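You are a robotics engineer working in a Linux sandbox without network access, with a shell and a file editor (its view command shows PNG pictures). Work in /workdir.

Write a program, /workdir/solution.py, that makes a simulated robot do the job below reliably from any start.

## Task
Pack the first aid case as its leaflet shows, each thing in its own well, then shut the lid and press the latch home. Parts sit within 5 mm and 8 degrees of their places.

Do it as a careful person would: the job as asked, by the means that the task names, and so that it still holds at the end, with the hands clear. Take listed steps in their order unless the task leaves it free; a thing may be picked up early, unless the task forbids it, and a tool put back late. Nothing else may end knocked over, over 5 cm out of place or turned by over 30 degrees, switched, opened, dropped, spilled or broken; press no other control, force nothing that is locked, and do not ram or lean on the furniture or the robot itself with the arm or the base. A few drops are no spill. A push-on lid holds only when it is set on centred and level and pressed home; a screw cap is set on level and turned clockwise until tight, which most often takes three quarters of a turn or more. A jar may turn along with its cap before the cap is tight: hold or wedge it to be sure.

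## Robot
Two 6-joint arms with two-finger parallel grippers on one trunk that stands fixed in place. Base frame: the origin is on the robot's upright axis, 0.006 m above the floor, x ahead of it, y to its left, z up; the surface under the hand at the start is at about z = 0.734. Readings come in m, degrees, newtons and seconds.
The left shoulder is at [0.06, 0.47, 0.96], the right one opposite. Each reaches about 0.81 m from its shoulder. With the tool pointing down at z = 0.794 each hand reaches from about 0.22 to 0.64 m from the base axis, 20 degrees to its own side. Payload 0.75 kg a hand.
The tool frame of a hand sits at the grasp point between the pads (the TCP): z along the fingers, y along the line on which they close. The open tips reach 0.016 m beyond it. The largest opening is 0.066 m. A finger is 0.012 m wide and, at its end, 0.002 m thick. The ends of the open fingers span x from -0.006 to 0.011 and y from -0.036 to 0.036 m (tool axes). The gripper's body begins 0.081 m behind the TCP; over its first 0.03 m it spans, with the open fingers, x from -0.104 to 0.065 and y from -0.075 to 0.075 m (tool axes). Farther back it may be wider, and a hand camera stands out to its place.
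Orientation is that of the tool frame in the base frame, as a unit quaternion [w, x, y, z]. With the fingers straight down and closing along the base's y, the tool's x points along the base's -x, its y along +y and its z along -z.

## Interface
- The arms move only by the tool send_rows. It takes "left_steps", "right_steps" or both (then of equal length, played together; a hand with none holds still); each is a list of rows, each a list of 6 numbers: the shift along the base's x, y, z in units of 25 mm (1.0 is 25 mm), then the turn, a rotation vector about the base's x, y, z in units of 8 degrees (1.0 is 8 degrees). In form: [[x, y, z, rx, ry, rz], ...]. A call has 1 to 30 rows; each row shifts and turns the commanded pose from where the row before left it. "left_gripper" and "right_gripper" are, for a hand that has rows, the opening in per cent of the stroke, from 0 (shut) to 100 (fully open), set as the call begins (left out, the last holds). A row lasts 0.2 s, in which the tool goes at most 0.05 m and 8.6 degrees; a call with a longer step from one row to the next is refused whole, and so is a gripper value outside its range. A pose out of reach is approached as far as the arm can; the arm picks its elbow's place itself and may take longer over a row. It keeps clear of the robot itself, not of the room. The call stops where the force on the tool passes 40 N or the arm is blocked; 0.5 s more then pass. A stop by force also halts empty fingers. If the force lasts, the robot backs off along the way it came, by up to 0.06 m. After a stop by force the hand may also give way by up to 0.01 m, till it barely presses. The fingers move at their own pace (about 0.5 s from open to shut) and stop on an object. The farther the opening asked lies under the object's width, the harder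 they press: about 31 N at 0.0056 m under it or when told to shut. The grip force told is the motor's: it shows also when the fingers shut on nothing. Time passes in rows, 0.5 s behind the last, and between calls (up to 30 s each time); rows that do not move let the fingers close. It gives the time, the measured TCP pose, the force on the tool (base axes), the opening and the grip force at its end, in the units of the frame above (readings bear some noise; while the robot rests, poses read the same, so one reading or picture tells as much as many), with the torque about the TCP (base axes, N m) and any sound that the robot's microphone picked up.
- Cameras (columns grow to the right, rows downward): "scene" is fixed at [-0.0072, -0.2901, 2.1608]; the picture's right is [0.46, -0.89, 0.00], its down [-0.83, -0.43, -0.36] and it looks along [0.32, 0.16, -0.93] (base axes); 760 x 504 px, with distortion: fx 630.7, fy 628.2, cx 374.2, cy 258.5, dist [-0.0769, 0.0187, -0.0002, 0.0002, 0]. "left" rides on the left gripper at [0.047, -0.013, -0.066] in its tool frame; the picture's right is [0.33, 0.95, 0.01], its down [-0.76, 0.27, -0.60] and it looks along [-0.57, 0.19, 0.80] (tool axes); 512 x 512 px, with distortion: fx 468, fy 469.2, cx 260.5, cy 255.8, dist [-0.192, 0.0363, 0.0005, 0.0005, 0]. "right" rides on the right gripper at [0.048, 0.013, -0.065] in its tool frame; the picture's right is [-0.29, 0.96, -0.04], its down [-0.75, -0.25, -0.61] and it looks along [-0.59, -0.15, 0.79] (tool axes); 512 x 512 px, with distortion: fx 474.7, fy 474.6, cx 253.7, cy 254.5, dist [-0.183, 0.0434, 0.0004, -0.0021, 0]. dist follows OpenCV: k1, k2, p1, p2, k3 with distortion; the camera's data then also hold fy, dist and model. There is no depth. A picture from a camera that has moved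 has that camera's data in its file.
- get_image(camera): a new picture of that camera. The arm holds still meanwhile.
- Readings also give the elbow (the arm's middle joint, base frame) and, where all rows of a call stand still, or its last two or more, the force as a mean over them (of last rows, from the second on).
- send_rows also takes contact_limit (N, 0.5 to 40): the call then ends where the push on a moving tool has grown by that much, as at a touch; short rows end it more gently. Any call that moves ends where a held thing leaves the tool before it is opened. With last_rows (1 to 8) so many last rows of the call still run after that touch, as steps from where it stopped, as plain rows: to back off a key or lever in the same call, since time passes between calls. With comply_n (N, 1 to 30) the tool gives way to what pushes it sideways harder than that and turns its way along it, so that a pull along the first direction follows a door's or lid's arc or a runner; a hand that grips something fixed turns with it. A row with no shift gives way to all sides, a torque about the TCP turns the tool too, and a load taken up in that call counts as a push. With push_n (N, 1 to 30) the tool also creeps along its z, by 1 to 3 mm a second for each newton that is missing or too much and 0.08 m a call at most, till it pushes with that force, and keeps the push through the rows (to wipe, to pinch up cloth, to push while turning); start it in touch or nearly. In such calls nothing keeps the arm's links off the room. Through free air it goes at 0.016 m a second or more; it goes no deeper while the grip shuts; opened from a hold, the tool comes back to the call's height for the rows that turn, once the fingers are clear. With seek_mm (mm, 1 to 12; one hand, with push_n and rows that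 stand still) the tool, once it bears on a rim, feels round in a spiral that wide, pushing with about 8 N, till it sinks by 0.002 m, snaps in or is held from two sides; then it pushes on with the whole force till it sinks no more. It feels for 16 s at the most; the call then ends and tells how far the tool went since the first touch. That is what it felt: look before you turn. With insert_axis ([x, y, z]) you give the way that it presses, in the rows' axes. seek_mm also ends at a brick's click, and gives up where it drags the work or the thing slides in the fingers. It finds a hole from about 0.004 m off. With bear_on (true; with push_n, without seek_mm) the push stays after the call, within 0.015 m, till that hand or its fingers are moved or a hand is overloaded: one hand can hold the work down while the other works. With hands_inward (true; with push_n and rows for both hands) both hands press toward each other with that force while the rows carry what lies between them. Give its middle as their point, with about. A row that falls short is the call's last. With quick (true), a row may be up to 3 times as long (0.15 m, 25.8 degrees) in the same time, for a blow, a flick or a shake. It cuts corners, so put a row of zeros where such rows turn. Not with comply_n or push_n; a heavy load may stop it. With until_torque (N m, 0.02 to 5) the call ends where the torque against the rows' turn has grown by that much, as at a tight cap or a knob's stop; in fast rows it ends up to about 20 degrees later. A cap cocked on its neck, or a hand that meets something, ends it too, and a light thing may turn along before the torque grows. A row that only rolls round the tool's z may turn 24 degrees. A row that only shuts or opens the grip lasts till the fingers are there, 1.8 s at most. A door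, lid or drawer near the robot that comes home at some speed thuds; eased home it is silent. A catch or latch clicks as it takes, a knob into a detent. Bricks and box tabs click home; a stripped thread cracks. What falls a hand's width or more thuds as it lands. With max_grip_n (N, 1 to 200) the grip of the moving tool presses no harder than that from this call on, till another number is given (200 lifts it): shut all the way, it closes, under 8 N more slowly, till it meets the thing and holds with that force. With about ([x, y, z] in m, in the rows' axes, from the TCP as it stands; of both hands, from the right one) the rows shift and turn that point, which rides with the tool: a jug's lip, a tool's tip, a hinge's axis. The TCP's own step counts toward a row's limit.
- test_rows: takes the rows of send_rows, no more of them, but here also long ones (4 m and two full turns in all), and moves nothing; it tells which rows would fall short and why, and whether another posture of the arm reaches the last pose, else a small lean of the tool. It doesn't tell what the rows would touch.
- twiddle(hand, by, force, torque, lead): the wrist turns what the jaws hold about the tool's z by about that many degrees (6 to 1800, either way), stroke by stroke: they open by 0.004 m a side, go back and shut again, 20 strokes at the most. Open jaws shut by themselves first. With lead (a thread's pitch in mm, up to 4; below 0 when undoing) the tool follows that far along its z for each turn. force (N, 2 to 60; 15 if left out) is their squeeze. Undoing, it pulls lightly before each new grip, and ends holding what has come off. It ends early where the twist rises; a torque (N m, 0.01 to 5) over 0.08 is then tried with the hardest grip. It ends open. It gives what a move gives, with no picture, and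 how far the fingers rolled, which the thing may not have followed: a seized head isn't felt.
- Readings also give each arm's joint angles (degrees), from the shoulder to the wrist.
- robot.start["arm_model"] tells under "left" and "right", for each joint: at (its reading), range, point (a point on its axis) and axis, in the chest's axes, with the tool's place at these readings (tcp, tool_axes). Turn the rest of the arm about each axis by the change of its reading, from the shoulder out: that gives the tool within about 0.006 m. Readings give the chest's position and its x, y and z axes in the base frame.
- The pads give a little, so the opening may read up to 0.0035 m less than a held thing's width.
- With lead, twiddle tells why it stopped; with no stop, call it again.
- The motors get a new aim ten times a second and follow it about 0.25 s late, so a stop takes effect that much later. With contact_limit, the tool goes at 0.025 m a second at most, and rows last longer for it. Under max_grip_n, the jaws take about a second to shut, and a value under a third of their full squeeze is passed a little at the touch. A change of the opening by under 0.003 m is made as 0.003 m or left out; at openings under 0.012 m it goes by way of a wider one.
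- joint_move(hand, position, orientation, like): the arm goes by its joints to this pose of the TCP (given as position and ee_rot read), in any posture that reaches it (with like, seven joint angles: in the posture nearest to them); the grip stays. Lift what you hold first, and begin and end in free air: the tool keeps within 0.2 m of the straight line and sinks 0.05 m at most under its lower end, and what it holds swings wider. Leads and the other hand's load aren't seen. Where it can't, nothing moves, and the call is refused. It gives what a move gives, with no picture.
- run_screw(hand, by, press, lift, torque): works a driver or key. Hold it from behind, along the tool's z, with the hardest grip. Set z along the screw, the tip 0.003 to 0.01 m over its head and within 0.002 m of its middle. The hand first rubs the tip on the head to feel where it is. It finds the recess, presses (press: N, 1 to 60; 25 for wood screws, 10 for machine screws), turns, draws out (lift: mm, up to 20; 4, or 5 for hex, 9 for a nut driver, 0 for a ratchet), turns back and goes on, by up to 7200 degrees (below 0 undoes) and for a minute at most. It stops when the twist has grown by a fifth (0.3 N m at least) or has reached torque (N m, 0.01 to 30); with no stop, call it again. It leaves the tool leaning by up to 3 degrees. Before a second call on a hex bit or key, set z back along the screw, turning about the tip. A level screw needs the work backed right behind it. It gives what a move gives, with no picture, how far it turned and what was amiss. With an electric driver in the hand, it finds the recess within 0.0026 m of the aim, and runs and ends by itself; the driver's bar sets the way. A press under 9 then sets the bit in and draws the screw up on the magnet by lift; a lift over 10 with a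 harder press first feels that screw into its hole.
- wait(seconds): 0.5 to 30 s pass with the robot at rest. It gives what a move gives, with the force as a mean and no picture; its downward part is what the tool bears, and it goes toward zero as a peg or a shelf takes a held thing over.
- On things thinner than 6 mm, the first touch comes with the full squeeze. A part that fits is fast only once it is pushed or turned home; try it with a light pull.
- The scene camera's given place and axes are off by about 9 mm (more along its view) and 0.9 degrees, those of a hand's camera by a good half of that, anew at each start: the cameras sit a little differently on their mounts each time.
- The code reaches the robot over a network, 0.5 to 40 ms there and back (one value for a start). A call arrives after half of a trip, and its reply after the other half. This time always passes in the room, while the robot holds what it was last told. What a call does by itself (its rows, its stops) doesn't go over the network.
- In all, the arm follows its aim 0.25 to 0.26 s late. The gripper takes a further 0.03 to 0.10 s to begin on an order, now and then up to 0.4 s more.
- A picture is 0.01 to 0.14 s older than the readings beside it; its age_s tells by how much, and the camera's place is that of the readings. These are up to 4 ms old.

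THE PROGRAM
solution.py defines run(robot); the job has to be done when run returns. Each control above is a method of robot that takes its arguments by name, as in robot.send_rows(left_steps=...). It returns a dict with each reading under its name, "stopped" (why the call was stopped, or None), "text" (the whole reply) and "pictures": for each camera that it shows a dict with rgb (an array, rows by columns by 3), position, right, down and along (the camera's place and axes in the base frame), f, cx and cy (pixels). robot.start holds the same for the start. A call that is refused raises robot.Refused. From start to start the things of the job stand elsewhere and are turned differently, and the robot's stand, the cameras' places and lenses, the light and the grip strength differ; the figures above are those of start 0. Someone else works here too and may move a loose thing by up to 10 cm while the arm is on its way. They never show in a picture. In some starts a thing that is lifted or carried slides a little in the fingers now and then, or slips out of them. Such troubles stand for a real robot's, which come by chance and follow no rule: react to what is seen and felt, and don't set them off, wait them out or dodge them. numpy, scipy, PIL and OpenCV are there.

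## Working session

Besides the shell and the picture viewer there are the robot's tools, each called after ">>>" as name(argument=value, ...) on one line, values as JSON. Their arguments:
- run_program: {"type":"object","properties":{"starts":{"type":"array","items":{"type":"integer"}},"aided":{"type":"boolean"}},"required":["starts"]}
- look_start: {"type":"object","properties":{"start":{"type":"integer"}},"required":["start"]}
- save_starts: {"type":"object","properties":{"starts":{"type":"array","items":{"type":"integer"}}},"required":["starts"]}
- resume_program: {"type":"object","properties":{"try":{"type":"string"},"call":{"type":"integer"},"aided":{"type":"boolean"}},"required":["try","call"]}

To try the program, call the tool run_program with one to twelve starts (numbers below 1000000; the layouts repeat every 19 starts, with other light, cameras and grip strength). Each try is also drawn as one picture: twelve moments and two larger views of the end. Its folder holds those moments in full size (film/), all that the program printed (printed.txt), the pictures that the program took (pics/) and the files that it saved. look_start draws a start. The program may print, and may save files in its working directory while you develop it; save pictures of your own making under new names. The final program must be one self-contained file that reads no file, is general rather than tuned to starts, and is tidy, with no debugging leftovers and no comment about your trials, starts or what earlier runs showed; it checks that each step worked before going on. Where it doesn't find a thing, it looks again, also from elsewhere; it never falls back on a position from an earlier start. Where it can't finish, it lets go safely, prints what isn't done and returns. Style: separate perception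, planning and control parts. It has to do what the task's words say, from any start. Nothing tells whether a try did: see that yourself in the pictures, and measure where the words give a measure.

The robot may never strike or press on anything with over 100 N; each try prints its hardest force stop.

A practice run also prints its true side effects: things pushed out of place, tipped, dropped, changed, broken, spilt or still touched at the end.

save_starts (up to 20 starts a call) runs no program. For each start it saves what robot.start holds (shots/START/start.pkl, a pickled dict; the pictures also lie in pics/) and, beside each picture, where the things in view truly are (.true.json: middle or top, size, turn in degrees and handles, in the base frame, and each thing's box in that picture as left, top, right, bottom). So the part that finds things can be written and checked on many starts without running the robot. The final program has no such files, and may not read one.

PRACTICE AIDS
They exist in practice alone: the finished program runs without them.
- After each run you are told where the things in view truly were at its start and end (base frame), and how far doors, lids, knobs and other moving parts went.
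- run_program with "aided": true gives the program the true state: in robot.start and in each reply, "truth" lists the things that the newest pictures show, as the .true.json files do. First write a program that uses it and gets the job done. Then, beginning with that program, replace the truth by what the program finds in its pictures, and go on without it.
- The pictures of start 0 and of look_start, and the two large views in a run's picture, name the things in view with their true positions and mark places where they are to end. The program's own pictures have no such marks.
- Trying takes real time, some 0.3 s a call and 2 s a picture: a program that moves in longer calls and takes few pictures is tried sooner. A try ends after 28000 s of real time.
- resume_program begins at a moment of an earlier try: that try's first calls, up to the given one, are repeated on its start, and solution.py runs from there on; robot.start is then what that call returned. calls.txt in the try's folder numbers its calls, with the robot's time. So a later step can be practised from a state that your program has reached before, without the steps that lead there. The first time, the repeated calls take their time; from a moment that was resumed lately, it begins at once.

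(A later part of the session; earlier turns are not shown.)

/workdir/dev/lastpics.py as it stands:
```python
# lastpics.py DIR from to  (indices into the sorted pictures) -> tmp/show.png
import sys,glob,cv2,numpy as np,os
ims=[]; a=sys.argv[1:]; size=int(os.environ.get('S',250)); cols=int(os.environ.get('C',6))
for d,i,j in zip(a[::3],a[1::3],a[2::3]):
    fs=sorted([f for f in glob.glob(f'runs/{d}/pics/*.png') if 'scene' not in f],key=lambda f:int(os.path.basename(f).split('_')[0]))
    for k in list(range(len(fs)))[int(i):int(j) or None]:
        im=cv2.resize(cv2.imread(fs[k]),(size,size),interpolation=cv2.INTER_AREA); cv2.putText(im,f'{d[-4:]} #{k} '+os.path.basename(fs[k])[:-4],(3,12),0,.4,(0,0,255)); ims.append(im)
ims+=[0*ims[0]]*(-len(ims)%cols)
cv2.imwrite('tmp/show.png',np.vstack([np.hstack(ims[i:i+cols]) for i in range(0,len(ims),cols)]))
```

View /workdir/tmp/show.png

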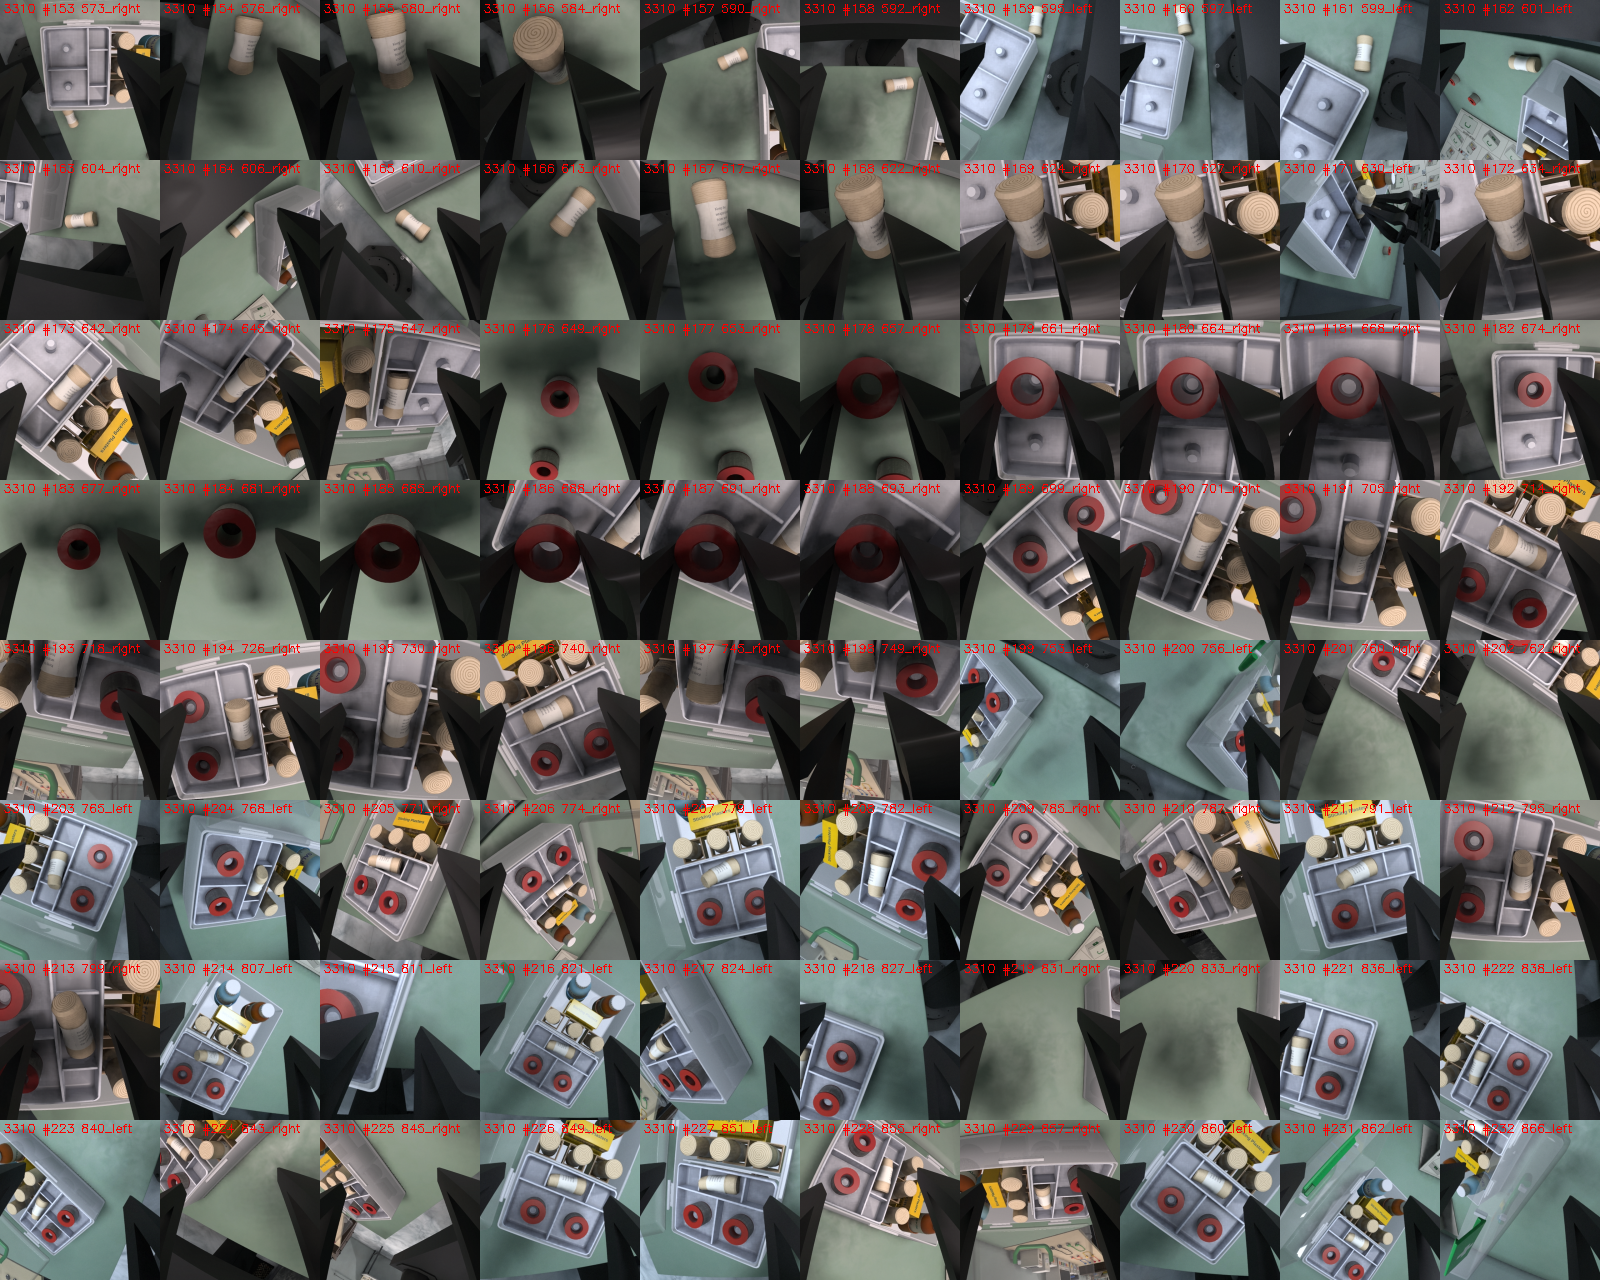

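```bash
cd /workdir && cat > dev/hidden.py <<'E'
# the last hand picture of each try that shows the purple carton and the pot well -> tmp/show.png
import sys,glob,cv2,numpy as np,os
ims=[]
for d in sorted(sum((glob.glob(f'runs/{p}_*') for p in sys.argv[1:]),[])):
    fs=sorted([f for f in glob.glob(f'{d}/pics/*.png') if 'scene' not in f],key=lambda f:int(os.path.basename(f).split('_')[0]))
    best=(0,None)
    for k,f in enumerate(fs):
        if k<len(fs)*.42: continue
        h,s,v=cv2.split(cv2.cvtColor(cv2.imread(f,cv2.IMREAD_REDUCED_COLOR_4),cv2.COLOR_BGR2HSV))
        p=((h>120)&(h<150)&(s>90)&(v>40)).sum(); r=(((h<7)|(h>168))&(s>110)&(v>60)).sum(); y=((h>18)&(h<35)&(s>130)&(v>90)).sum()
        sc=min(p,250)*min(r,250)*min(y,200)*(v>50).mean()**2
        if sc>best[0]: best=(sc,k)
    im=cv2.resize(cv2.imread(fs[best[1]]),(300,300),interpolation=cv2.INTER_AREA); cv2.putText(im,f'{d[-5:]} #{best[1]}/{len(fs)}',(3,14),0,.5,(0,0,255)); ims.append(im)
ims+=[0*ims[0]]*(-len(ims)%5)
cv2.imwrite('tmp/show.png',np.vstack([np.hstack(ims[i:i+5]) for i in range(0,len(ims),5)]))
E
python3 dev/hidden.py 095 096; cp tmp/show.png tmp/hidden.png; S=200 C=8 python3 dev/lastpics.py 096_start13302 -14 -6 096_start13305 -14 -6 096_start13318 -14 -6
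for p in 053 064 077 091 093 095 096; do grep -h Setback runs/${p}_*/printed.txt; done | sort | uniq -c | sort -rn; grep -l "short crepe" runs/{053,064,077,091,093,095,096}_*/printed.txt; head -5 runs/096_start13318/calls.txt
```

```text
     24 Setback: there is no place to put the long crepe bandage down.
     14 Setback: the grip on the purple lozenge carton failed.
      8 Setback: the red balm pot is not where it should be.
      7 Setback: the short crepe bandage is not where it should be.
      7 Setback: the purple lozenge carton is not where it should be.
      5 Setback: the long crepe bandage sits badly in the fingers.
      4 Setback: the yellow plaster carton is not where it should be.
      4 Setback: the grip on the short crepe bandage failed.
      4 Setback: something is in the hand's way.
      3 Setback: the yellow plaster carton sits badly in the fingers.
      3 Setback: the plaster tape reel is not where it should be.
      3 Setback: the case won't shut.
      3 Setback: no hand can get at the next piece of work.
      3 Setback: no free way for the arm.
      2 Setback: the white dressing carton is not where it should be.
      2 Setback: the small antiseptic bottle sits badly in the fingers.
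      2 Setback: the lift out tray is not where it should be.
      1 Setback: the yellow plaster carton won't go in.
      1 Setback: the yellow plaster carton sits askew.
      1 Setback: the short crepe bandage sits askew.
      1 Setback: the red balm pot sits askew.
      1 Setback: the purple lozenge carton sits askew.
      1 Setback: the long crepe bandage sits askew.
      1 Setback: the lift out tray sits badly in the fingers.
      1 Setback: stopped in row 6 (left hand): the held thing left the tool; the commanded pose is now the measured one.
      1 Setback: not found: white dressing carton.
runs/064_start3810/printed.txt
runs/064_start5718/printed.txt
runs/077_start7609/printed.txt
runs/091_start9516/printed.txt
runs/095_start11401/printed.txt
runs/096_start13310/printed.txt
1 3.3 s send_rows
2 5.8 s send_rows
3 9.2 s send_rows
4 12.1 s send_rows
5 17.2 s send_rows
```

View /workdir/tmp/hidden.png

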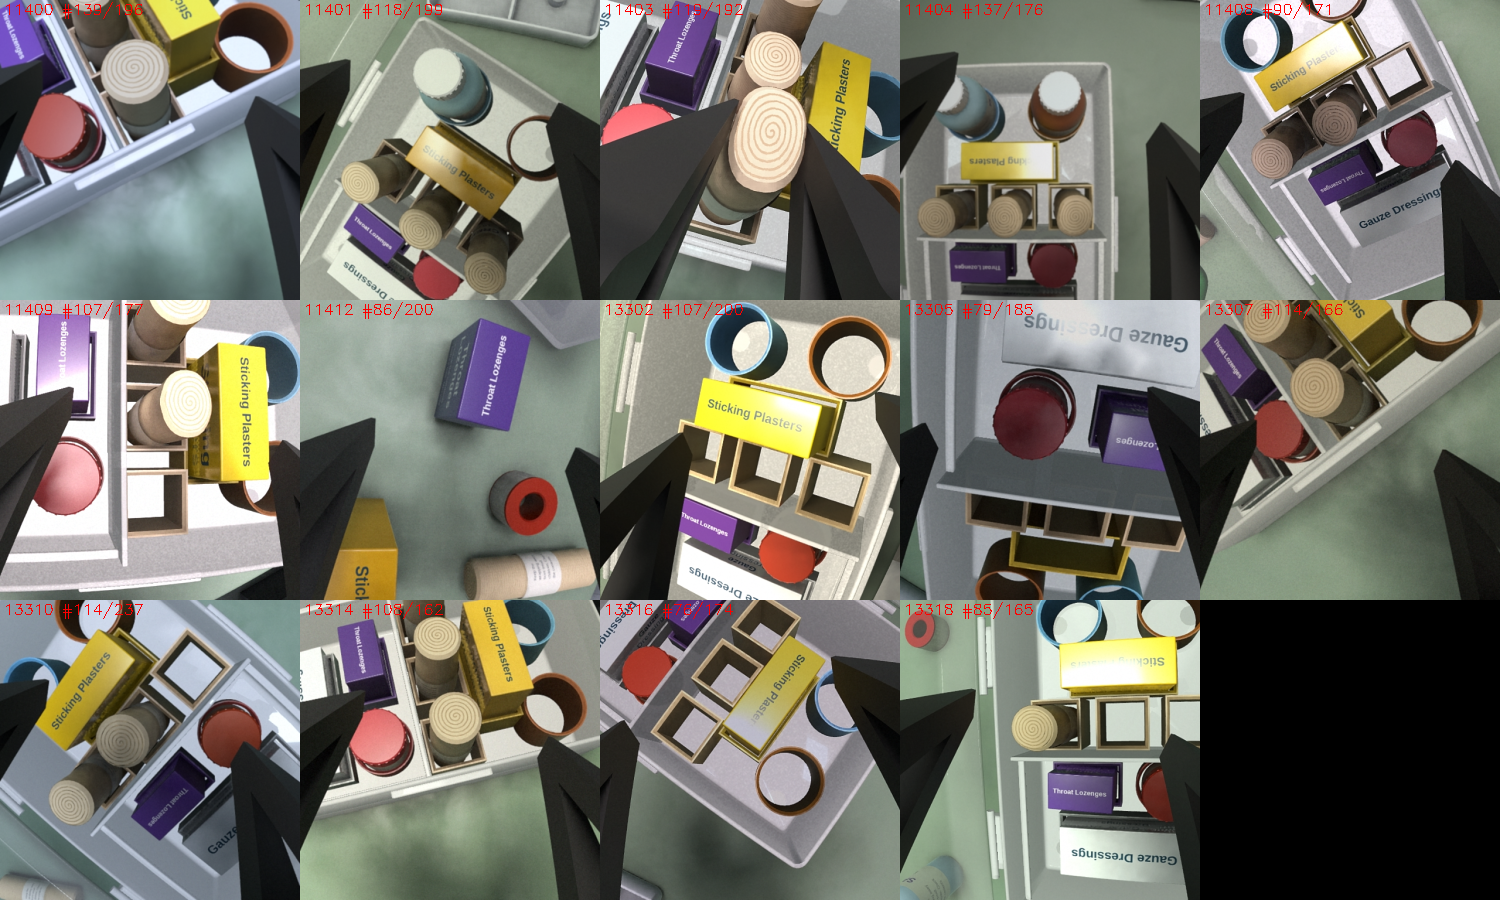

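View /workdir/tmp/show.png

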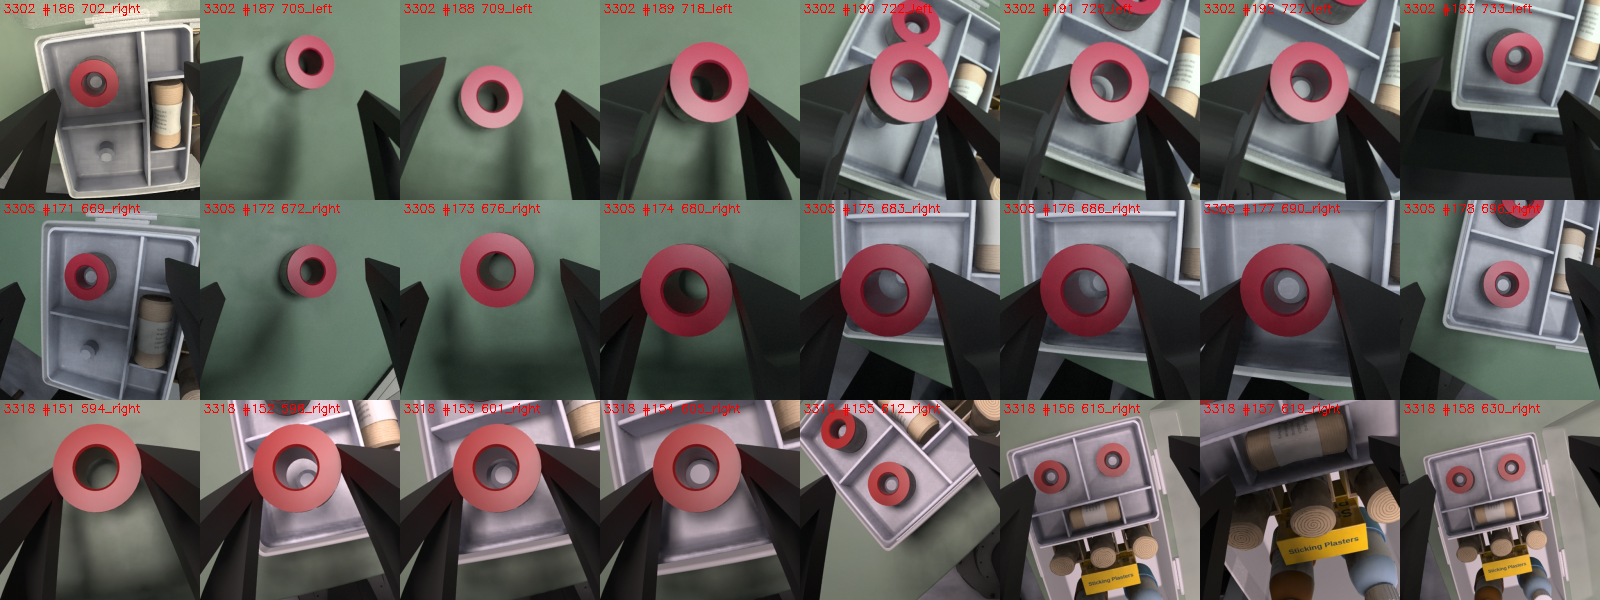

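```bash
cd /workdir && sed -n '1,/^class Packer/p' src/70_job.py
```

```text
PARKED = np.array([14, -20, 85, 0, 110, 0]) * DEG
ON_TABLE, NUDGED = doubt(4, 4, 0.4, 0.3, 0.3, 6), doubt(6, 6, 0.5, 0.2, 0.2, 2)
ASKEW, TUMBLED = doubt(4, 4, 5, 5, 5, 5), doubt(5, 5, 5, 10, 10, 10)
IN_GRIP, CANTED, SLIPPED = doubt(1.5, 0.6, 1.5, 2, 3, 2), doubt(2, 1, 2, 3, 5, 3), doubt(5, 0.5, 5, 1.5, 8, 1.5)


class Hands:
    """Moves the two arms about and looks at things with them."""

    def __init__(self, robot, world, motion, eyes):
        self.world, self.motion, self.eyes = world, motion, eyes
        self.arms = {}
        for hand in HANDS:
            self.arms[hand] = Arm(robot, world, hand, self.arms)

    def grip(self, hand, opening, squeeze=None):
        return self.arms[hand].grip(opening, squeeze)

    def slide(self, hand, tool, pace=0.02, **options):
        self.arms[hand].follow([self.motion.line(hand, self.world.tool(hand), tool)], pace, **options)

    def settle(self, hand, tool, within):
        """Go to a pose and correct what the joints' friction leaves over."""
        side, overshot = np.zeros(3), False
        for attempt in range(5):
            miss = self.world.tool(hand)[:3, 3] - tool[:3, 3]
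            if np.linalg.norm(miss * [1, 1, 0.4]) < within:
                break
            if miss @ side > 8 * MM or (attempt and np.linalg.norm(miss[:2]) > 8 * MM):
                raise Setback("something is in the hand's way")
            overshot = overshot or miss @ side < -3.5 * MM
            side = Z if overshot else unit(miss)
            if overshot:  # it would swing to and fro, so from now on it comes from above
                self.slide(hand, shift(z=max(miss[2], 7 * MM)) @ tool, 0.01, learning=0.0)
            self.slide(hand, tool, 0.01, learning=0.9 if overshot else 0.6)

    def go(self, hand, q):
        route = self.motion.route(hand, q)
        if route is None:
            raise Setback("no free way for the arm")
        self.arms[hand].follow([via[None] for via in route])

    def way_out(self, hand, tool, without=(), least=0.03, grazes=(1,)):
        body, obstacles = Body.now(self.world, hand), Obstacles.around(self.world, without)
        for graze in grazes:
            if (pose := self.motion.way_out(body, obstacles, tool, least, graze * MM)) is not None:
                return pose
        raise Setback("no room for the hand")

    def back_off(self, hand, tool, without=()):
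        return shift(*self.motion.back_off(Body.now(self.world, hand), Obstacles.around(self.world, without), tool))

    def withdraw(self, hand, without=()):
        self.slide(hand, self.way_out(hand, self.world.tool(hand), without, 0.02, (1, 3, 8, 20, 100)), 0.012)

    def park(self, hand):
        if travel(self.world.joints(hand), PARKED * MIRROR[hand]) > 0.05:
            self.go(hand, PARKED * MIRROR[hand])

    def rise(self, hand, height=0.16):
        """Go straight up as far as there is room, to pass over whatever may stand near, and park."""
        world = self.world
        tools = shift(z=np.arange(0, world.table + height - world.tool(hand)[2, 3], 0.01)) @ world.tool(hand)
        q = solve_joints(hand, tools)
        gap = Obstacles.around(world, arm=other_hand(hand)).clearance(Body.now(world, hand), q)
        clear = (gap >= np.minimum(gap[:1], 0.01)) & np.isfinite(self.motion.strain(hand, q)) & (travel(q, q[:1]) < 0.35)
        if clear[:3].sum() == 3:
            self.slide(hand, tools[np.logical_and.accumulate(clear)][-1])
        self.park(hand)

    def look_at(self, hand, points, distance, least=0.0, **preferences):
        """A view of the points from a good place, or None if the hand can get to none."""
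        if not self.world.load(hand) and self.world.stances[hand].opening < STROKE - 4 * MM:
            self.grip(hand, STROKE)
        for q, share in self.motion.viewpoints(hand, points, distance, **preferences)[:5]:
            if share > least and self.motion.route(hand, q):
                self.go(hand, q)
                return self.eyes.take(hand)
        return None

    def look_with_either(self, hand, points, distance, **preferences):
        """A view by this hand or, failing that, by the other."""
        for seer in (hand, other_hand(hand)):
            self.park(other_hand(seer))
            if view := self.look_at(seer, points, distance, **preferences):
                return view
        return None


class Survey:
    """Finds out where everything is, and how the arms err."""

    def __init__(self, world, hands, eyes, finder):
        self.world, self.hands, self.eyes, self.finder = world, hands, eyes, finder

    def take_stock(self):
        """Find whatever has not been found yet or has gone astray."""
        world = self.world
        views = [] if world.leaflet else self.begin()
        for thing in [thing for thing in world.things if thing.astray]:
            for hand in HANDS:
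                self.hands.rise(hand)
            (self.find_case_again if thing.kind is CASE else self.find_again)(thing)
        self.search(views)
        world.unknown = 0.0

    def begin(self):
        """Find the case, the table and the leaflet; gives the views taken on the way."""
        world, views = self.world, []
        world.things = []
        for hand in HANDS:
            self.hands.rise(hand, 0.42)
        area = np.mgrid[0.27:0.8:0.035, -0.78:0.6:0.035, 0:1].reshape(3, -1).T + (world.table + 0.015) * Z
        for y, hand in itertools.product((0, -0.2, 0.2, -0.4, 0.4), HANDS):
            self.hands.park(other_hand(hand))
            patch = area[np.linalg.norm(area[:, :2] - area[:, :2].mean(0) - (0, y), axis=1) < 0.25]
            if view := self.hands.look_at(hand, patch, 0.45, effort=0.05):
                views.append(view)
                if self.finder.things([CASE], [view], doubt(10, 10, 0.3, 0.1, 0.1, 5)):
                    break
        else:
            raise Setback("the case is nowhere to be seen", 10)
        world.loosen(world.first(CASE), doubt(40, 40, 0, 0, 0, 6))
        self.eyes.confirm(view, world.first(CASE))
        for hand in (view.hand, other_hand(view.hand)):
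            views += self.calibrate(hand)
        list(self.sweep(area, views, 0.45, 8))
        self.finder.desk(views)
        self.finder.leaflet(views)
        world.unknown = 0.125
        return views

    def calibrate(self, hand):
        """Look at the case with the wrist turned in many ways."""
        case, views, good = self.world.first(CASE), [], 0
        for roll in (0, 70, 140, -70, -140, -30, 30, 100, -100):
            near = np.array([45, 0, 70, 0, 90, roll]) * DEG * MIRROR[hand]
            view = self.hands.look_at(hand, self.world.points(case), 0.38, near=near, effort=1.0)
            if view:
                views.append(view)
                good += bool(self.eyes.confirm(view, case))
            if good == 5:
                break
        self.hands.park(hand)
        return views

    def sweep(self, area, views, distance, most):
        """Adds views, and yields them, till nearly all free points of the area are seen twice."""
        world = self.world
        if world.first(CASE):
            local = carry(scaled(inverse(world.within(CASE, np.eye(4))), 1), area)
            area = area[(block_distance(local - CASE_BULK.middle, CASE_BULK.blocks[0, 3:]) > 0.01) | (local[:, 2] > 0.04)]
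        seen = sum((self.eyes.in_sight(view, area) for view in views), np.zeros(len(area)))
        for _ in range(most):
            wanted = np.vstack([area[seen < 2], area[seen < 1]])
            if len(wanted) < 0.03 * len(area) + 1:
                break
            left = wanted[:, 1] > -0.03
            hand = HANDS[int(left.mean() < 0.5)]
            self.hands.park(other_hand(hand))
            view = self.hands.look_at(hand, wanted[left == (hand == "left")], distance, effort=0.05)
            if view:
                views.append(view)
                seen += self.eyes.in_sight(view, area)
                yield view

    def search(self, views):
        """Find all that is missing on the table, and make sure of each thing by a closer look."""
        world = self.world
        area = carry(shift(z=world.table + 0.015) @ world.desk, np.mgrid[-0.33:0.25:0.03, -0.58:0.59:0.03, 0:1].reshape(3, -1).T)
        area, case = area[world.over_desk(area)], world.pose(world.first(CASE))
        behind_lid = carry(case, np.mgrid[-0.12:0.13:0.03, 0.13:0.21:0.035, 0.01:0.06:0.04].reshape(3, -1).T)
        for distance in (0.42, 0.38, 0.33, 0.28):
            if world.missing():
                views = views or [*self.sweep(area, [], distance, 10), *self.look_around(behind_lid, 0.3)]
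                self.make_sure(self.finder.things(world.missing(), views, ON_TABLE))
                views.clear()
            if world.missing() and distance < 0.35:
                self.find_fallen(case[:3, 3])
        if world.missing():
            raise Setback("not found: " + ", ".join(kind.name for kind in world.missing()), 7)

    def look_around(self, points, distance):
        """Yields views of the points from four different sides."""
        places = []
        for hand in sorted(2 * HANDS):
            self.hands.park(other_hand(hand))
            if view := self.hands.look_at(hand, points, distance, unlike=places):
                places.append(self.world.camera(view)[:3, 3])
                yield view

    def find_case_again(self, case):
        self.world.unknown = 0.3
        if not any(map(self.finder.moved_case, self.look_around(self.world.points(case), 0.45))):
            raise Setback("the case is nowhere to be seen", 10)
        case.astray, self.world.unknown = False, 0.125

    def find_again(self, thing):
        """Look for a thing around where it was; if that fails, it counts as missing."""
        world, kind = self.world, thing.kind
        place, contents = world.pose(thing)[:3, 3] * [1, 1, 0], world.contents(thing)
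        world.things = [other for other in world.things if other is not thing and other not in contents]
        around = np.mgrid[-0.12:0.13:0.03, -0.12:0.13:0.03, 0:1].reshape(3, -1).T
        around = around[np.linalg.norm(around, axis=1) < 0.135] + place + (world.table + 0.015) * Z
        world.unknown = 0.125
        self.make_sure(map(self.study, self.finder.things([kind], list(self.sweep(around, [], 0.32, 4)), ON_TABLE)))
        if kind in world.missing():
            self.find_fallen(place)
        for found in world.all(kind):
            if np.linalg.norm(world.pose(found)[:2, 3] - place[:2]) < 5 * MM:  # it was only hard to see from that side
                found.tried = thing.tried
        for other in contents:
            other.holder = world.first(kind) if other.holder is thing else other.holder
        world.things += contents * bool(world.first(kind))

    def find_fallen(self, place):
        """Look near a place for missing things that lie in or on others."""
        world, case = self.world, self.world.first(CASE)
        points = np.mgrid[-0.09:0.1:0.03, -0.09:0.1:0.03, 0:1].reshape(3, -1).T + (*place[:2], world.table + 0.08)
        views = []
        for view in self.look_around(points, 0.28):
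            self.eyes.confirm(view, case)
            views.append(view)
        self.make_sure(map(self.study, self.finder.things(world.missing(), views, TUMBLED, place)))
        for thing, seat in itertools.product(world.things, SEATS):
            if seat.kind is thing.kind and not thing.seat and seat.takes(world.pose(thing), world.seat_pose(seat)):
                world.put(thing, world.pose(thing), doubt(*seat.play), world.first(seat.holder))
                thing.seat = seat

    def study(self, thing):
        """A thing that has fallen may lean on others: see from all sides whether such a pose fits clearly better."""
        world = self.world
        if views := list(self.look_around(world.points(thing), 0.25)):
            believed = inverse(world.frame(None)) @ world.pose(thing)
            mark, pose = self.eyes.best_fit(views, thing, believed, TUMBLED)
            if mark > max(1.18 * self.eyes.suppose(views, thing, believed, ON_TABLE)[0], 0.35):
                world.put(thing, world.frame(None) @ pose, TUMBLED / 3)
        return thing

    def make_sure(self, things):
        world, waiting = self.world, sorted(things, key=lambda thing: self.world.pose(thing)[1, 3])
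        doubted = []
        while waiting:
            first = waiting[0]
            place = world.pose(first)[:3, 3]
            group = [thing for thing in waiting
                     if np.linalg.norm(world.pose(thing)[:3, 3] - place) < 0.15 and first not in doubted]
            hand = HANDS[int(place[1] < 0)]
            self.hands.park(other_hand(hand))
            view = self.hands.look_at(hand, np.vstack([world.points(thing, most=20) for thing in group + [first]]), 0.26)
            if view:
                self.eyes.confirm(view, world.first(CASE))
                for thing in [thing for thing in waiting if self.eyes.certain(view, thing)]:
                    waiting.remove(thing)
                    if thing.kind.prints and not self.read_print(thing, view):
                        world.things.remove(thing)
            if first in waiting and first in doubted:
                waiting.remove(first)
                world.things.remove(first)
            doubted.append(first)

    def read_print(self, thing, view):
        """Find by its print which way up a carton is, as its outline doesn't show that; tells whether it is one."""
        world, twins = self.world, thing.kind.lookalikes
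        marks, edges = 0.05 * (world.pose(thing) @ twins)[:, 2, 2], 0.0
        for view in itertools.chain([view], self.look_around(world.points(thing), 0.22)):
            if (match := self.eyes.examine(view, thing)) and match.score > 0.3:
                marks += [self.eyes.legibility(view, thing, match.pose @ twin) for twin in twins]
                edges = max(edges, match.score * (match.share > 0.6))
            if np.diff(np.sort(marks))[-1] > 0.25:
                break
        twin = twins[marks.argmax()]
        heights = np.abs([thing.anchor[2, :3], (thing.anchor @ twin)[2, :3]]) @ thing.kind.shape.half
        thing.anchor = shift(z=heights[1] - heights[0]) @ thing.anchor @ twin
        return marks.max() > 0.2 or edges >= thing.kind.unmistakable


class Packer:
```

```bash
cd /workdir && sed -n '1,250p' src/55_tasks.py; sed -n '566,580p;682,700p' runs/096_start13310/calls.txt | tr '\n' ';'
```

```text
PICK_PLAY = 12 * MM  # how much wider than a thing the jaws open around it
CASE_SPAN = 0.13  # from the case's middle to where it bears on the table
WEDGED = 5 * MM  # a wall that keeps the jaws farther apart than this stands aslant between them
SET_DOWN, SKEWED, SLIDE, FAILED, HOPELESS = 4.0, 7.0, 7.0, 6.0, 30.0  # costs, against about 1 for an easy hold


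@dataclass
class Move:
    """One pick and place."""
    thing: Thing
    hand: str
    grip: np.ndarray  # the tool's pose in the thing's frame
    held: np.ndarray  # the same once the jaws have squared the thing up
    width: float
    goal: object  # a seat, or a pose on the table
    cost: float
    nudged: tuple = ()  # neighbours that the fingers may push aside


def risk(cost):
    """One hard move is worse than several fairly easy ones."""
    return cost + cost ** 2 / 12


def tool_choices(kind, grasps, poses):
    """Pose number, grasp number, tool pose and awkwardness of every hold that points downward."""
    frames = poses[:, None] @ kind.symmetry
    rise, cant = (frames[..., 2, :3] @ grasps.poses[:, :3, axis].T for axis in (2, 1))
    index = pose, twin, grasp = np.nonzero((rise < -0.15) & (np.abs(cant) < kind.cant))
    return pose, grasp, frames[pose, twin] @ grasps.poses[grasp], 10 * cant[index] ** 2 + 1 + rise[index]


class Options:
    """All ways for the hands to hold a thing at some poses; clearances are checked on demand.

    `caution` weighs nearness to the joints' limits and to obstacles.
    """

    def __init__(self, motion, obstacles, kind, grasps, hands, poses, costs, plays, caution=1.0):
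        self.motion, self.obstacles, self.kind, self.poses, self.caution = motion, obstacles, kind, poses, caution
        pose, grasp, tool, cost = tool_choices(kind, grasps, poses)
        parts = []
        for hand in hands:
            wrist = tool[:, :3, 3] - WRIST * tool[:, :3, 2]
            k = np.flatnonzero(np.linalg.norm(wrist - SHOULDER[hand], axis=1) < 0.605)
            q, raised = solve_joints(hand, tool[k]), solve_joints(hand, shift(z=0.045) @ tool[k])
            glance = np.arccos(-tool[k, 2, :3] @ motion.world.mount(hand)[:3, 2])
            total = (caution * np.maximum(motion.strain(hand, q), motion.strain(hand, raised)) + 0.8 * glance ** 2
                     + cost[k] + costs[pose[k]] + grasps.costs[grasp[k]] / 2)
            good = np.isfinite(total) & (np.abs(raised - q).max(1) < 40 * DEG)
            parts.append((k[good], np.full(good.sum(), HANDS.index(hand)), q[good], total[good]))
        k, self.hand, self.q, self.cost = (np.concatenate(column) for column in zip(*parts))
        self.pose, self.tool, self.width = pose[k], tool[k], grasps.widths[grasp[k]]
        self.hold, self.holds = 2 * grasp[k] + self.hand, 2 * len(grasps.poses)
        self.opening = np.minimum(self.width + plays[self.pose], STROKE)
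        self.checked = np.zeros(len(k), bool)

    def check(self, ranking, count=300):
        """Add the cost of clearance to the best-ranked options that lack it."""
        waiting = np.flatnonzero(~self.checked & np.isfinite(ranking))
        picks = waiting[np.argsort(ranking[waiting])[:count + self.checked.sum() // 4]]
        for hand, width, opening in set(zip(self.hand[picks], self.width[picks], self.opening[picks])):
            part = picks[(self.hand[picks] == hand) & (self.width[picks] == width) & (self.opening[picks] == opening)]
            closing = [] if self.kind is CASE else np.arange(width + 5 * MM, opening, 6 * MM)
            swept = [finger_points(side, gap, [12, -6, -24]) for side in (-1, 1) for gap in closing]
            body = Body(self.motion.world, HANDS[hand], opening, np.reshape(swept, (-1, 3)) if swept else None)
            self.cost[part] += self.caution * tightness(self.obstacles.clearance(body, self.q[part]))
        self.checked[picks] = True

    def straddle(self, among, pose):
        """Strike off those of these options whose open fingers would come down on the thing at a pose."""
        tips = np.reshape([finger_points(side, STROKE, np.arange(-40, 17, 8)) for side in (-1, 1)], (-1, 3))
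        tips, blocks = carry(inverse(pose) @ self.tool[among], tips), self.kind.shape.blocks
        gap = block_distance(tips[:, :, None] - blocks[:, :3], blocks[:, 3:]).min((1, 2), initial=1)
        self.cost[among] += np.where(gap > 5 * MM, 0, np.inf)

    def usable(self, k):
        """Is there a way out with the thing? If not, the option is struck off."""
        world = self.motion.world
        load = carry(inverse(self.tool[k]) @ self.poses[self.pose[k]], thin_out(self.kind.shape.skin, 150) * world.scale)
        if self.motion.way_out(Body(world, HANDS[self.hand[k]], self.width[k], load), self.obstacles, self.tool[k]) is None:
            self.cost[k] = np.inf
        return np.isfinite(self.cost[k])

    def cheapest(self, among=True):
        for _ in range(60):
            ranking = np.where(among, self.cost, np.inf)
            if not np.isfinite(ranking).any():
                break
            k = ranking.argmin()
            if not self.checked[k]:
                self.check(ranking)
            elif self.usable(k):
                return k
        return None

    def chain(self, starts, goals):
        """First pick, first place and cost of the cheapest moves from one of the starts to a goal."""
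        for _ in range(80):
            table = np.full((len(self.poses), self.holds), np.inf)
            np.minimum.at(table, (self.pose, self.hold), self.cost)
            come, come_holding = self._spread(table, starts)
            go, go_holding = self._spread(table, goals)
            picking = come[self.pose] + self.cost + go_holding[self.hold]
            placing = come_holding[self.hold] + self.cost + go[self.pose]
            ranking = np.minimum(picking, placing)
            if not np.isfinite(ranking).any():
                break
            if not self.checked[ranking < ranking.min() + 1e-6].all():
                self.check(ranking)
                continue
            pick = np.where(starts[self.pose], picking, np.inf).argmin()
            place = np.where((self.hold == self.hold[pick]) & ~starts[self.pose], placing, np.inf).argmin()
            if self.usable(pick) and self.usable(place):
                return pick, place, picking[pick]
        return None

    @staticmethod
    def _spread(table, ends):
        """Least cost between the ends and each pose, and between them and each hold."""
        poses = np.where(ends, 0, np.inf)
        for _ in range(3):
            holds = (poses[:, None] + table).min(0)
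            poses = np.minimum(poses, (holds + table).min(1) + SET_DOWN)
        return poses, (poses[:, None] + table).min(0)


class PackingPlanner:
    """Decides which hand takes which thing how, and where it puts it."""

    def __init__(self, world, motion):
        self.world, self.motion = world, motion

    def options(self, kind, obstacles, poses, costs=0.0, plays=PICK_PLAY, caution=1.0):
        grasps = Grasps(scaled(kind.grasps.poses, self.world.scale), kind.grasps.widths * self.world.scale, kind.grasps.costs)
        blank = np.zeros(len(poses))
        return Options(self.motion, obstacles, kind, grasps, HANDS, np.array(poses), costs + blank, plays + blank, caution)

    def releases(self, goal, gaps=(0.0,)):
        """The poses at which a thing may be let go for a goal, with their costs and plays; on the table, `gaps` mm above it."""
        if not isinstance(goal, Seat):
            poses = (shift(z=np.array(gaps) * MM) @ goal.reshape(-1, 1, 4, 4)).reshape(-1, 4, 4)
            return poses, np.resize(gaps, len(poses)), np.full(len(poses), PICK_PLAY)
        poses, costs = goal.releases()
        return self.world.holder_pose(goal) @ scaled(poses, self.world.scale), costs, np.full(len(costs), goal.kind.release)

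    def spots(self, thing, obstacles, rests, margin=0.008):
        """Free poses for a thing on the table, within reach of either hand or of both."""
        world, kind = self.world, thing.kind
        grid = np.mgrid[-0.31:0.2:0.015, -0.55:0.5:0.015, 0:1].reshape(3, -1).T
        places = carry(shift(z=world.table) @ world.desk, grid)
        low, high = (obstacles.room(places + height * Z) for height in (0.02, 0.11))
        low = np.minimum(low, DESK[0] + grid[:, 0] + 0.01) - np.sort(kind.shape.half)[1]
        free = np.where(low > margin, np.minimum(low, 0.06) / 0.06 + np.minimum(high, 0.12) / 0.24, -np.inf)
        spans = [np.linalg.norm((places - SHOULDER[hand])[:, :2], axis=1) for hand in HANDS]
        left, right = (np.maximum(np.abs(span - 0.42) - 0.12, 0) ** 2 / 0.12 ** 2 for span in spans)
        chosen = []
        for stretch, count in ((left + right, 5), (left + 0.04 * right, 2), (right + 0.04 * left, 2)):
            for _ in range(count):
                chosen.append(places[np.argmax(free - stretch)])
                free[np.linalg.norm(places - chosen[-1], axis=1) < 0.05] = -np.inf
        poses = []
        for rest in rests:
            turned = turn(2, np.arange(0, 361, 30) * DEG) @ scaled(rest, world.scale)
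            period = next(k for k in range(1, len(turned)) if twist(kind, rest, turned[k]) < DEG)
            poses += [shift(*place) @ pose for place in chosen for pose in turned[:period]]
        points = carry(np.array(poses), np.vstack([kind.shape.corners, kind.shape.skin[:32]]) * world.scale)
        on_desk = np.all(np.abs(carry(inverse(world.desk), points)[..., :2]) < DESK - 0.01, (1, 2))
        return np.array(poses)[on_desk & (obstacles.room(points).min(1) > margin)]

    def skews(self, thing):
        """Poses into which the closing jaws would turn a thing that they can't meet squarely."""
        kind, here = thing.kind, self.world.pose(thing)
        upright, top = abs(here[2, 2]) > 0.7, shift(z=kind.shape.half[2] - 0.01)
        if kind is TRAY or (kind.round and upright):
            return []
        return [shift(*here[:3, 3]) @ turn(2, spin * DEG) @ scaled(here, 0) @ top @ turn(1, lean * DEG) @ inverse(top)
                for spin in (0, -25, 25) for lean in (0, -22, 22)[:1 + 2 * upright]][1:]

    def _move(self, thing, skews, stops, goals, seat=None, nudged=()):
        """The first move of the best chain, by way of any stops, to one of the goals."""
        poses, costs, plays = goals
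        here = self.world.pose(thing)
        role = np.repeat(range(4), (1, len(skews), len(stops), len(poses)))
        options = self.options(thing.kind, Obstacles.around(self.world, [thing, *nudged]), [here, *skews, *stops, *poses],
                               np.r_[np.where(role == 1, SKEWED, 0)[role < 3], costs],
                               np.r_[np.where(role == 1, STROKE, PICK_PLAY)[role < 3], plays], 1 + 2 * min(thing.misfits, 3))
        options.straddle(role[options.pose] == 1, here)
        for tool in thing.tried:
            options.cost += FAILED * (role[options.pose] < 2) * np.exp(-3 * np.sum((options.tool - tool) ** 2, (1, 2)))
        found = options.chain(role < 2, role == 3)
        if found is None:
            return None
        pick, place, cost = found
        start, end = options.pose[[pick, place]]
        return Move(thing, HANDS[options.hand[pick]], *inverse(options.poses[[0, start]]) @ options.tool[pick],
                    options.width[pick], seat if seat and role[end] == 3 else options.poses[end], cost, nudged)

    def towards(self, thing, seat, nudged=()):
        """The next move that brings a thing nearer to its seat, or None."""
        move = self._move(thing, [], [], self.releases(seat), seat, nudged)
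        for rests, enough in ((thing.kind.rests[:1], 12), (thing.kind.rests, HOPELESS))[:2 - thing.kind.soft]:
            if move and move.cost < enough:
                break
            stops = self.spots(thing, Obstacles.around(self.world, [thing]), rests)
            move = self._move(thing, self.skews(thing), stops, self.releases(seat), seat, nudged) or move
        return move

    def aside(self, thing, reserved):
        """A move of a thing to a spot away from the reserved shapes, where it can be taken up again."""
        obstacles = Obstacles.around(self.world, [thing], extra=reserved)
        poses = self.spots(thing, obstacles, thing.kind.rests[:1], 0.031)
        if not len(poses):
            return None
        later, costs = self.options(thing.kind, obstacles, poses), np.full(len(poses), np.inf)
        later.check(later.cost + self.motion.random.uniform(0, 3, len(later.cost)), 3000)
        far = int(self.world.pose(self.world.first(CASE))[1, 3] > 0)
        np.minimum.at(costs, later.pose[later.checked], (later.cost + (later.hand == far))[later.checked])
        return self._move(thing, self.skews(thing), [], (poses, costs, np.full(len(poses), PICK_PLAY)))

    def pairs(self):
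        """The empty seats of the leaflet's first unfinished step, each with the things that fit it."""
        world = self.world
        step = next(step for step in STEPS if not all(world.filled(seat) for seat in step))
        return {seat: [thing for thing in world.all(seat.kind) if not thing.seat] for seat in step if not world.filled(seat)}

    def packing_move(self):
        for seat, things in self.pairs().items():
            moves = [move for thing in things if (move := self.towards(thing, seat))]
            if moves:
                return min(moves, key=lambda move: move.cost)
        return None

    def freeing_move(self):
        """A move that frees a hemmed-in thing from its neighbour, or None."""
        world = self.world
        for seat, things in self.pairs().items():
            for thing in things:
                gaps = {other: np.linalg.norm(world.points(thing)[:, None] - world.points(other), axis=-1).min()
                        for other in world.loose() if other is not thing}
                near = sorted(gaps, key=gaps.get)[:3]
                for count, other in enumerate(near, 1):
                    move = self.towards(thing, seat, near[:count])
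                    if move:
                        reserved = [(HAND, world.pose(thing) @ move.grip, 1)]
                        move = self.aside(other, reserved) or (move if gaps[other] < 0.02 else None)
                    if move:
                        return move
        return None

566 1473.6 s send_rows;567 1476.1 s send_rows;568 1478.3 s send_rows;569 1478.3 s get_image;570 1483.9 s send_rows;571 1483.9 s get_image;572 1486.3 s send_rows;573 1487.6 s send_rows;574 1487.6 s get_image;575 1495.5 s send_rows;576 1497.2 s send_rows;577 1497.3 s get_image;578 1499.8 s send_rows;579 1501.2 s send_rows;580 1502.7 s send_rows;682 1782.3 s send_rows;683 1785.0 s send_rows;684 1785.0 s get_image;685 1786.4 s send_rows;686 1789.7 s send_rows;687 1791.2 s send_rows;688 1791.2 s get_image;689 1793.4 s send_rows;690 1796.7 s send_rows;691 1799.1 s send_rows;692 1799.1 s get_image;693 1800.3 s send_rows;694 1806.9 s send_rows;695 1810.3 s send_rows;696 1810.3 s get_image;697 1817.0 s send_rows;698 1818.2 s send_rows;699 1818.2 s get_image;700 1824.0 s send_rows;
```

```bash
cd /workdir && ls dev; cat dev/sub.py; cat dev/stub.sh; grep -n "    def \|^class " src/35_world.py src/40_find.py src/50_plan.py src/60_control.py | cut -c1-150
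```

```text
__pycache__
armfit.py
ba.py
base0.py
crop.py
data.py
endcheck.py
events.py
exp_common.py
faces.py
faces2.py
harness.py
hidden.py
kin0.py
lastpics.py
latch0.py
lg.sh
lib.py
miss.py
mock.py
odd.py
rec.py
show.py
stub.sh
stubs.sh
sub.py
survey_replay.py
t_case.py
t_centre.py
t_close.py
t_cls.py
t_covers.py
t_find.py
t_force.py
t_hidden.py
t_holds.py
t_hue.py
t_lower.py
t_mock.py
t_phantom.py
t_plan.py
t_print.py
t_refit.py
t_refit2.py
t_release.py
t_scores.py
t_servo.py
t_settle.py
t_state.py
t_stuck.py
t_stuck2.py
t_track.py
t_true.py
t_tumble.py
t_wit.py
t_wit2.py
tr.py
def sub(p,*pairs):
    p='/workdir/'+p; s=open(p).read()
    for a,b in pairs:
        assert s.count(a)==1,(p,a,s.count(a)); s=s.replace(a,b)
    open(p,'w').write(s)
#!/bin/bash
# stub.sh [DIR CALL [MOVES]]
cat > /workdir/solution.py <<E
exec(open('/workdir/dev/lib.py').read())
def run(robot): dev_run(robot,$([ -n "$1" ] && echo "('$1',$2)" || echo None),${PAT:-12},${3:-999})
E
src/35_world.py:2:class Thing:
src/35_world.py:14:class Stance:
src/35_world.py:22:class View:
src/35_world.py:28:    def cells(self, points):
src/35_world.py:64:class World:
src/35_world.py:67:    def __init__(self, start):
src/35_world.py:85:    def table(self):
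src/35_world.py:89:    def scale(self):
src/35_world.py:92:    def all(self, kind):
src/35_world.py:95:    def first(self, kind):
src/35_world.py:98:    def looks(self, kind):
src/35_world.py:101:    def zero(self, hand):
src/35_world.py:104:    def joints(self, hand, state=None, stances=None):
src/35_world.py:108:    def tool(self, hand, state=None, stances=None):
src/35_world.py:111:    def mount(self, hand, state=None):
src/35_world.py:114:    def camera(self, view, state=None):
src/35_world.py:117:    def pose(self, thing, state=None, stances=None):
src/35_world.py:123:    def _holder_frame(self, holder, state, stances):
src/35_world.py:132:    def frame(self, holder):
src/35_world.py:135:    def within(self, kind, pose):
src/35_world.py:139:    def holder_pose(self, seat):
src/35_world.py:145:    def seat_pose(self, seat):
src/35_world.py:148:    def filled(self, seat):
src/35_world.py:151:    def loose(self):
src/35_world.py:154:    def contents(self, holder):
src/35_world.py:158:    def load(self, hand):
src/35_world.py:161:    def in_hand(self, thing):
src/35_world.py:164:    def points(self, thing, pose=None, most=150):
src/35_world.py:167:    def covers(self):
src/35_world.py:173:    def over_desk(self, points):
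src/35_world.py:181:    def solids(self, camera, without=(), stances=None):
src/35_world.py:189:    def add(self, kind, pose, spread, holder=None):
src/35_world.py:198:    def supposing(self):
src/35_world.py:209:    def uncertainty(self, quantity):
src/35_world.py:215:    def missing(self):
src/35_world.py:221:    def put(self, thing, pose, spread, holder=None):
src/35_world.py:229:    def loosen(self, thing, spread):
src/35_world.py:236:    def _fade(self, slot, kept, spread):
src/35_world.py:242:    def move(self, hand, q, opening):
src/35_world.py:249:    def forget_drift(self, hand, kept=0.0):
src/35_world.py:252:    def seen_from(self, view, thing, state=None):
src/35_world.py:257:    def _linearise(self, view, thing, about, state):
src/35_world.py:262:    def match(self, view, thing):
src/35_world.py:271:    def absorb(self, view, thing, match):
src/40_find.py:47:class Pattern:
src/40_find.py:50:    def __init__(self, kind, random):
src/40_find.py:70:    def score(self, view, camera, poses, scale, on_white=False):
src/40_find.py:92:class Eyes:
src/40_find.py:95:    def __init__(self, robot, world):
src/40_find.py:100:    def take(self, hand):
src/40_find.py:111:    def _balance(self, view):
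src/40_find.py:124:    def likeness(self, view, thing, pose):
src/40_find.py:139:    def legibility(self, view, thing, pose):
src/40_find.py:155:    def examine(self, view, thing):
src/40_find.py:167:    def confirm(self, view, thing):
src/40_find.py:178:    def confirm_case(self, view):
src/40_find.py:188:    def has_moved(self, view, thing, spread):
src/40_find.py:196:    def certain(self, view, thing):
src/40_find.py:204:    def suppose(self, views, thing, pose, spread):
src/40_find.py:220:    def best_fit(self, views, thing, pose, spread):
src/40_find.py:229:    def in_sight(self, view, points):
src/40_find.py:238:class Finder:
src/40_find.py:241:    def __init__(self, world, eyes):
src/40_find.py:246:    def _bare(self, views, points):
src/40_find.py:260:    def desk(self, views):
src/40_find.py:267:        def score(poses):
src/40_find.py:274:    def leaflet(self, views):
src/40_find.py:282:        def pose(guesses):
src/40_find.py:285:        def score(guesses):
src/40_find.py:296:    def _use_up(self, views, placed, also=()):
src/40_find.py:311:    def _candidates(self, kind, sought, views, fallen_at):
src/40_find.py:337:        def score(poses):
src/40_find.py:342:        def vary(poses, noise):
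src/40_find.py:346:        def distinct(poses, scores, most):
src/40_find.py:358:    def _try(self, kind, pose, views, spread):
src/40_find.py:375:    def things(self, kinds, views, spread, fallen_at=None):
src/40_find.py:402:    def moved_case(self, view):
src/40_find.py:408:        def colouring(poses):
src/40_find.py:412:        def vary(poses, noise):
src/40_find.py:415:        def mark(pose):
src/40_find.py:429:    def covers(self, view):
src/40_find.py:445:    def _overlap(self, kind, pose, thing, tumbled):
src/50_plan.py:29:class Body:
src/50_plan.py:34:    def __init__(self, world, hand, opening, load=None, limbs=True):
src/50_plan.py:50:    def now(cls, world, hand):
src/50_plan.py:54:    def _split(self, spheres):
src/50_plan.py:61:class Obstacles:
src/50_plan.py:64:    def __init__(self, placed):
src/50_plan.py:70:    def around(cls, world, without=(), arm=None, rises=(0.0,), extra=()):
src/50_plan.py:87:    def distances(self, points):
src/50_plan.py:92:    def room(self, points):
src/50_plan.py:96:    def clearance(self, body, postures):
src/50_plan.py:112:class MotionPlanner:
src/50_plan.py:115:    def __init__(self, world):
src/50_plan.py:119:    def strain(self, hand, q):
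src/50_plan.py:125:    def reaches(self, hand, tools):
src/50_plan.py:128:    def line(self, hand, start, end):
src/50_plan.py:134:    def _probe(self, body, obstacles, tool, ways, lengths):
src/50_plan.py:143:    def back_off(self, body, obstacles, tool):
src/50_plan.py:150:    def way_out(self, body, obstacles, tool, least=0.03, graze=MM):
src/50_plan.py:161:    def opening(self, hand, obstacles, tool, openings):
src/50_plan.py:168:    def route(self, hand, end):
src/50_plan.py:172:    def _route(self, hand, end, margin):
src/50_plan.py:177:        def clear(a, b):
src/50_plan.py:211:    def viewpoints(self, hand, points, distance, near=None, effort=0.25, slant=(0, 50), rises=(0.0,), unlike=()):
src/60_control.py:11:class Setback(Exception):
src/60_control.py:14:    def __init__(self, reason, gravity=1):
src/60_control.py:24:class Arm:
src/60_control.py:27:    def __init__(self, robot, world, hand, arms):
src/60_control.py:34:    def _command(self, q, lead, torques):
src/60_control.py:38:    def restart(self, lead, unborne=0.0):
src/60_control.py:43:    def _send(self, poses, **options):
src/60_control.py:61:    def _halt(self, reason):
src/60_control.py:65:    def follow(self, legs, pace=0.04, learning=0.2, push=0 * Z, **options):
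src/60_control.py:91:    def _rows(self, way, pace, torques):
src/60_control.py:106:    def _limit(poses):
src/60_control.py:115:    def bear(self, way, force, give):
src/60_control.py:131:    def grip(self, opening, squeeze=None):
src/60_control.py:140:    def holds(self):
src/60_control.py:143:    def presses(self):
```

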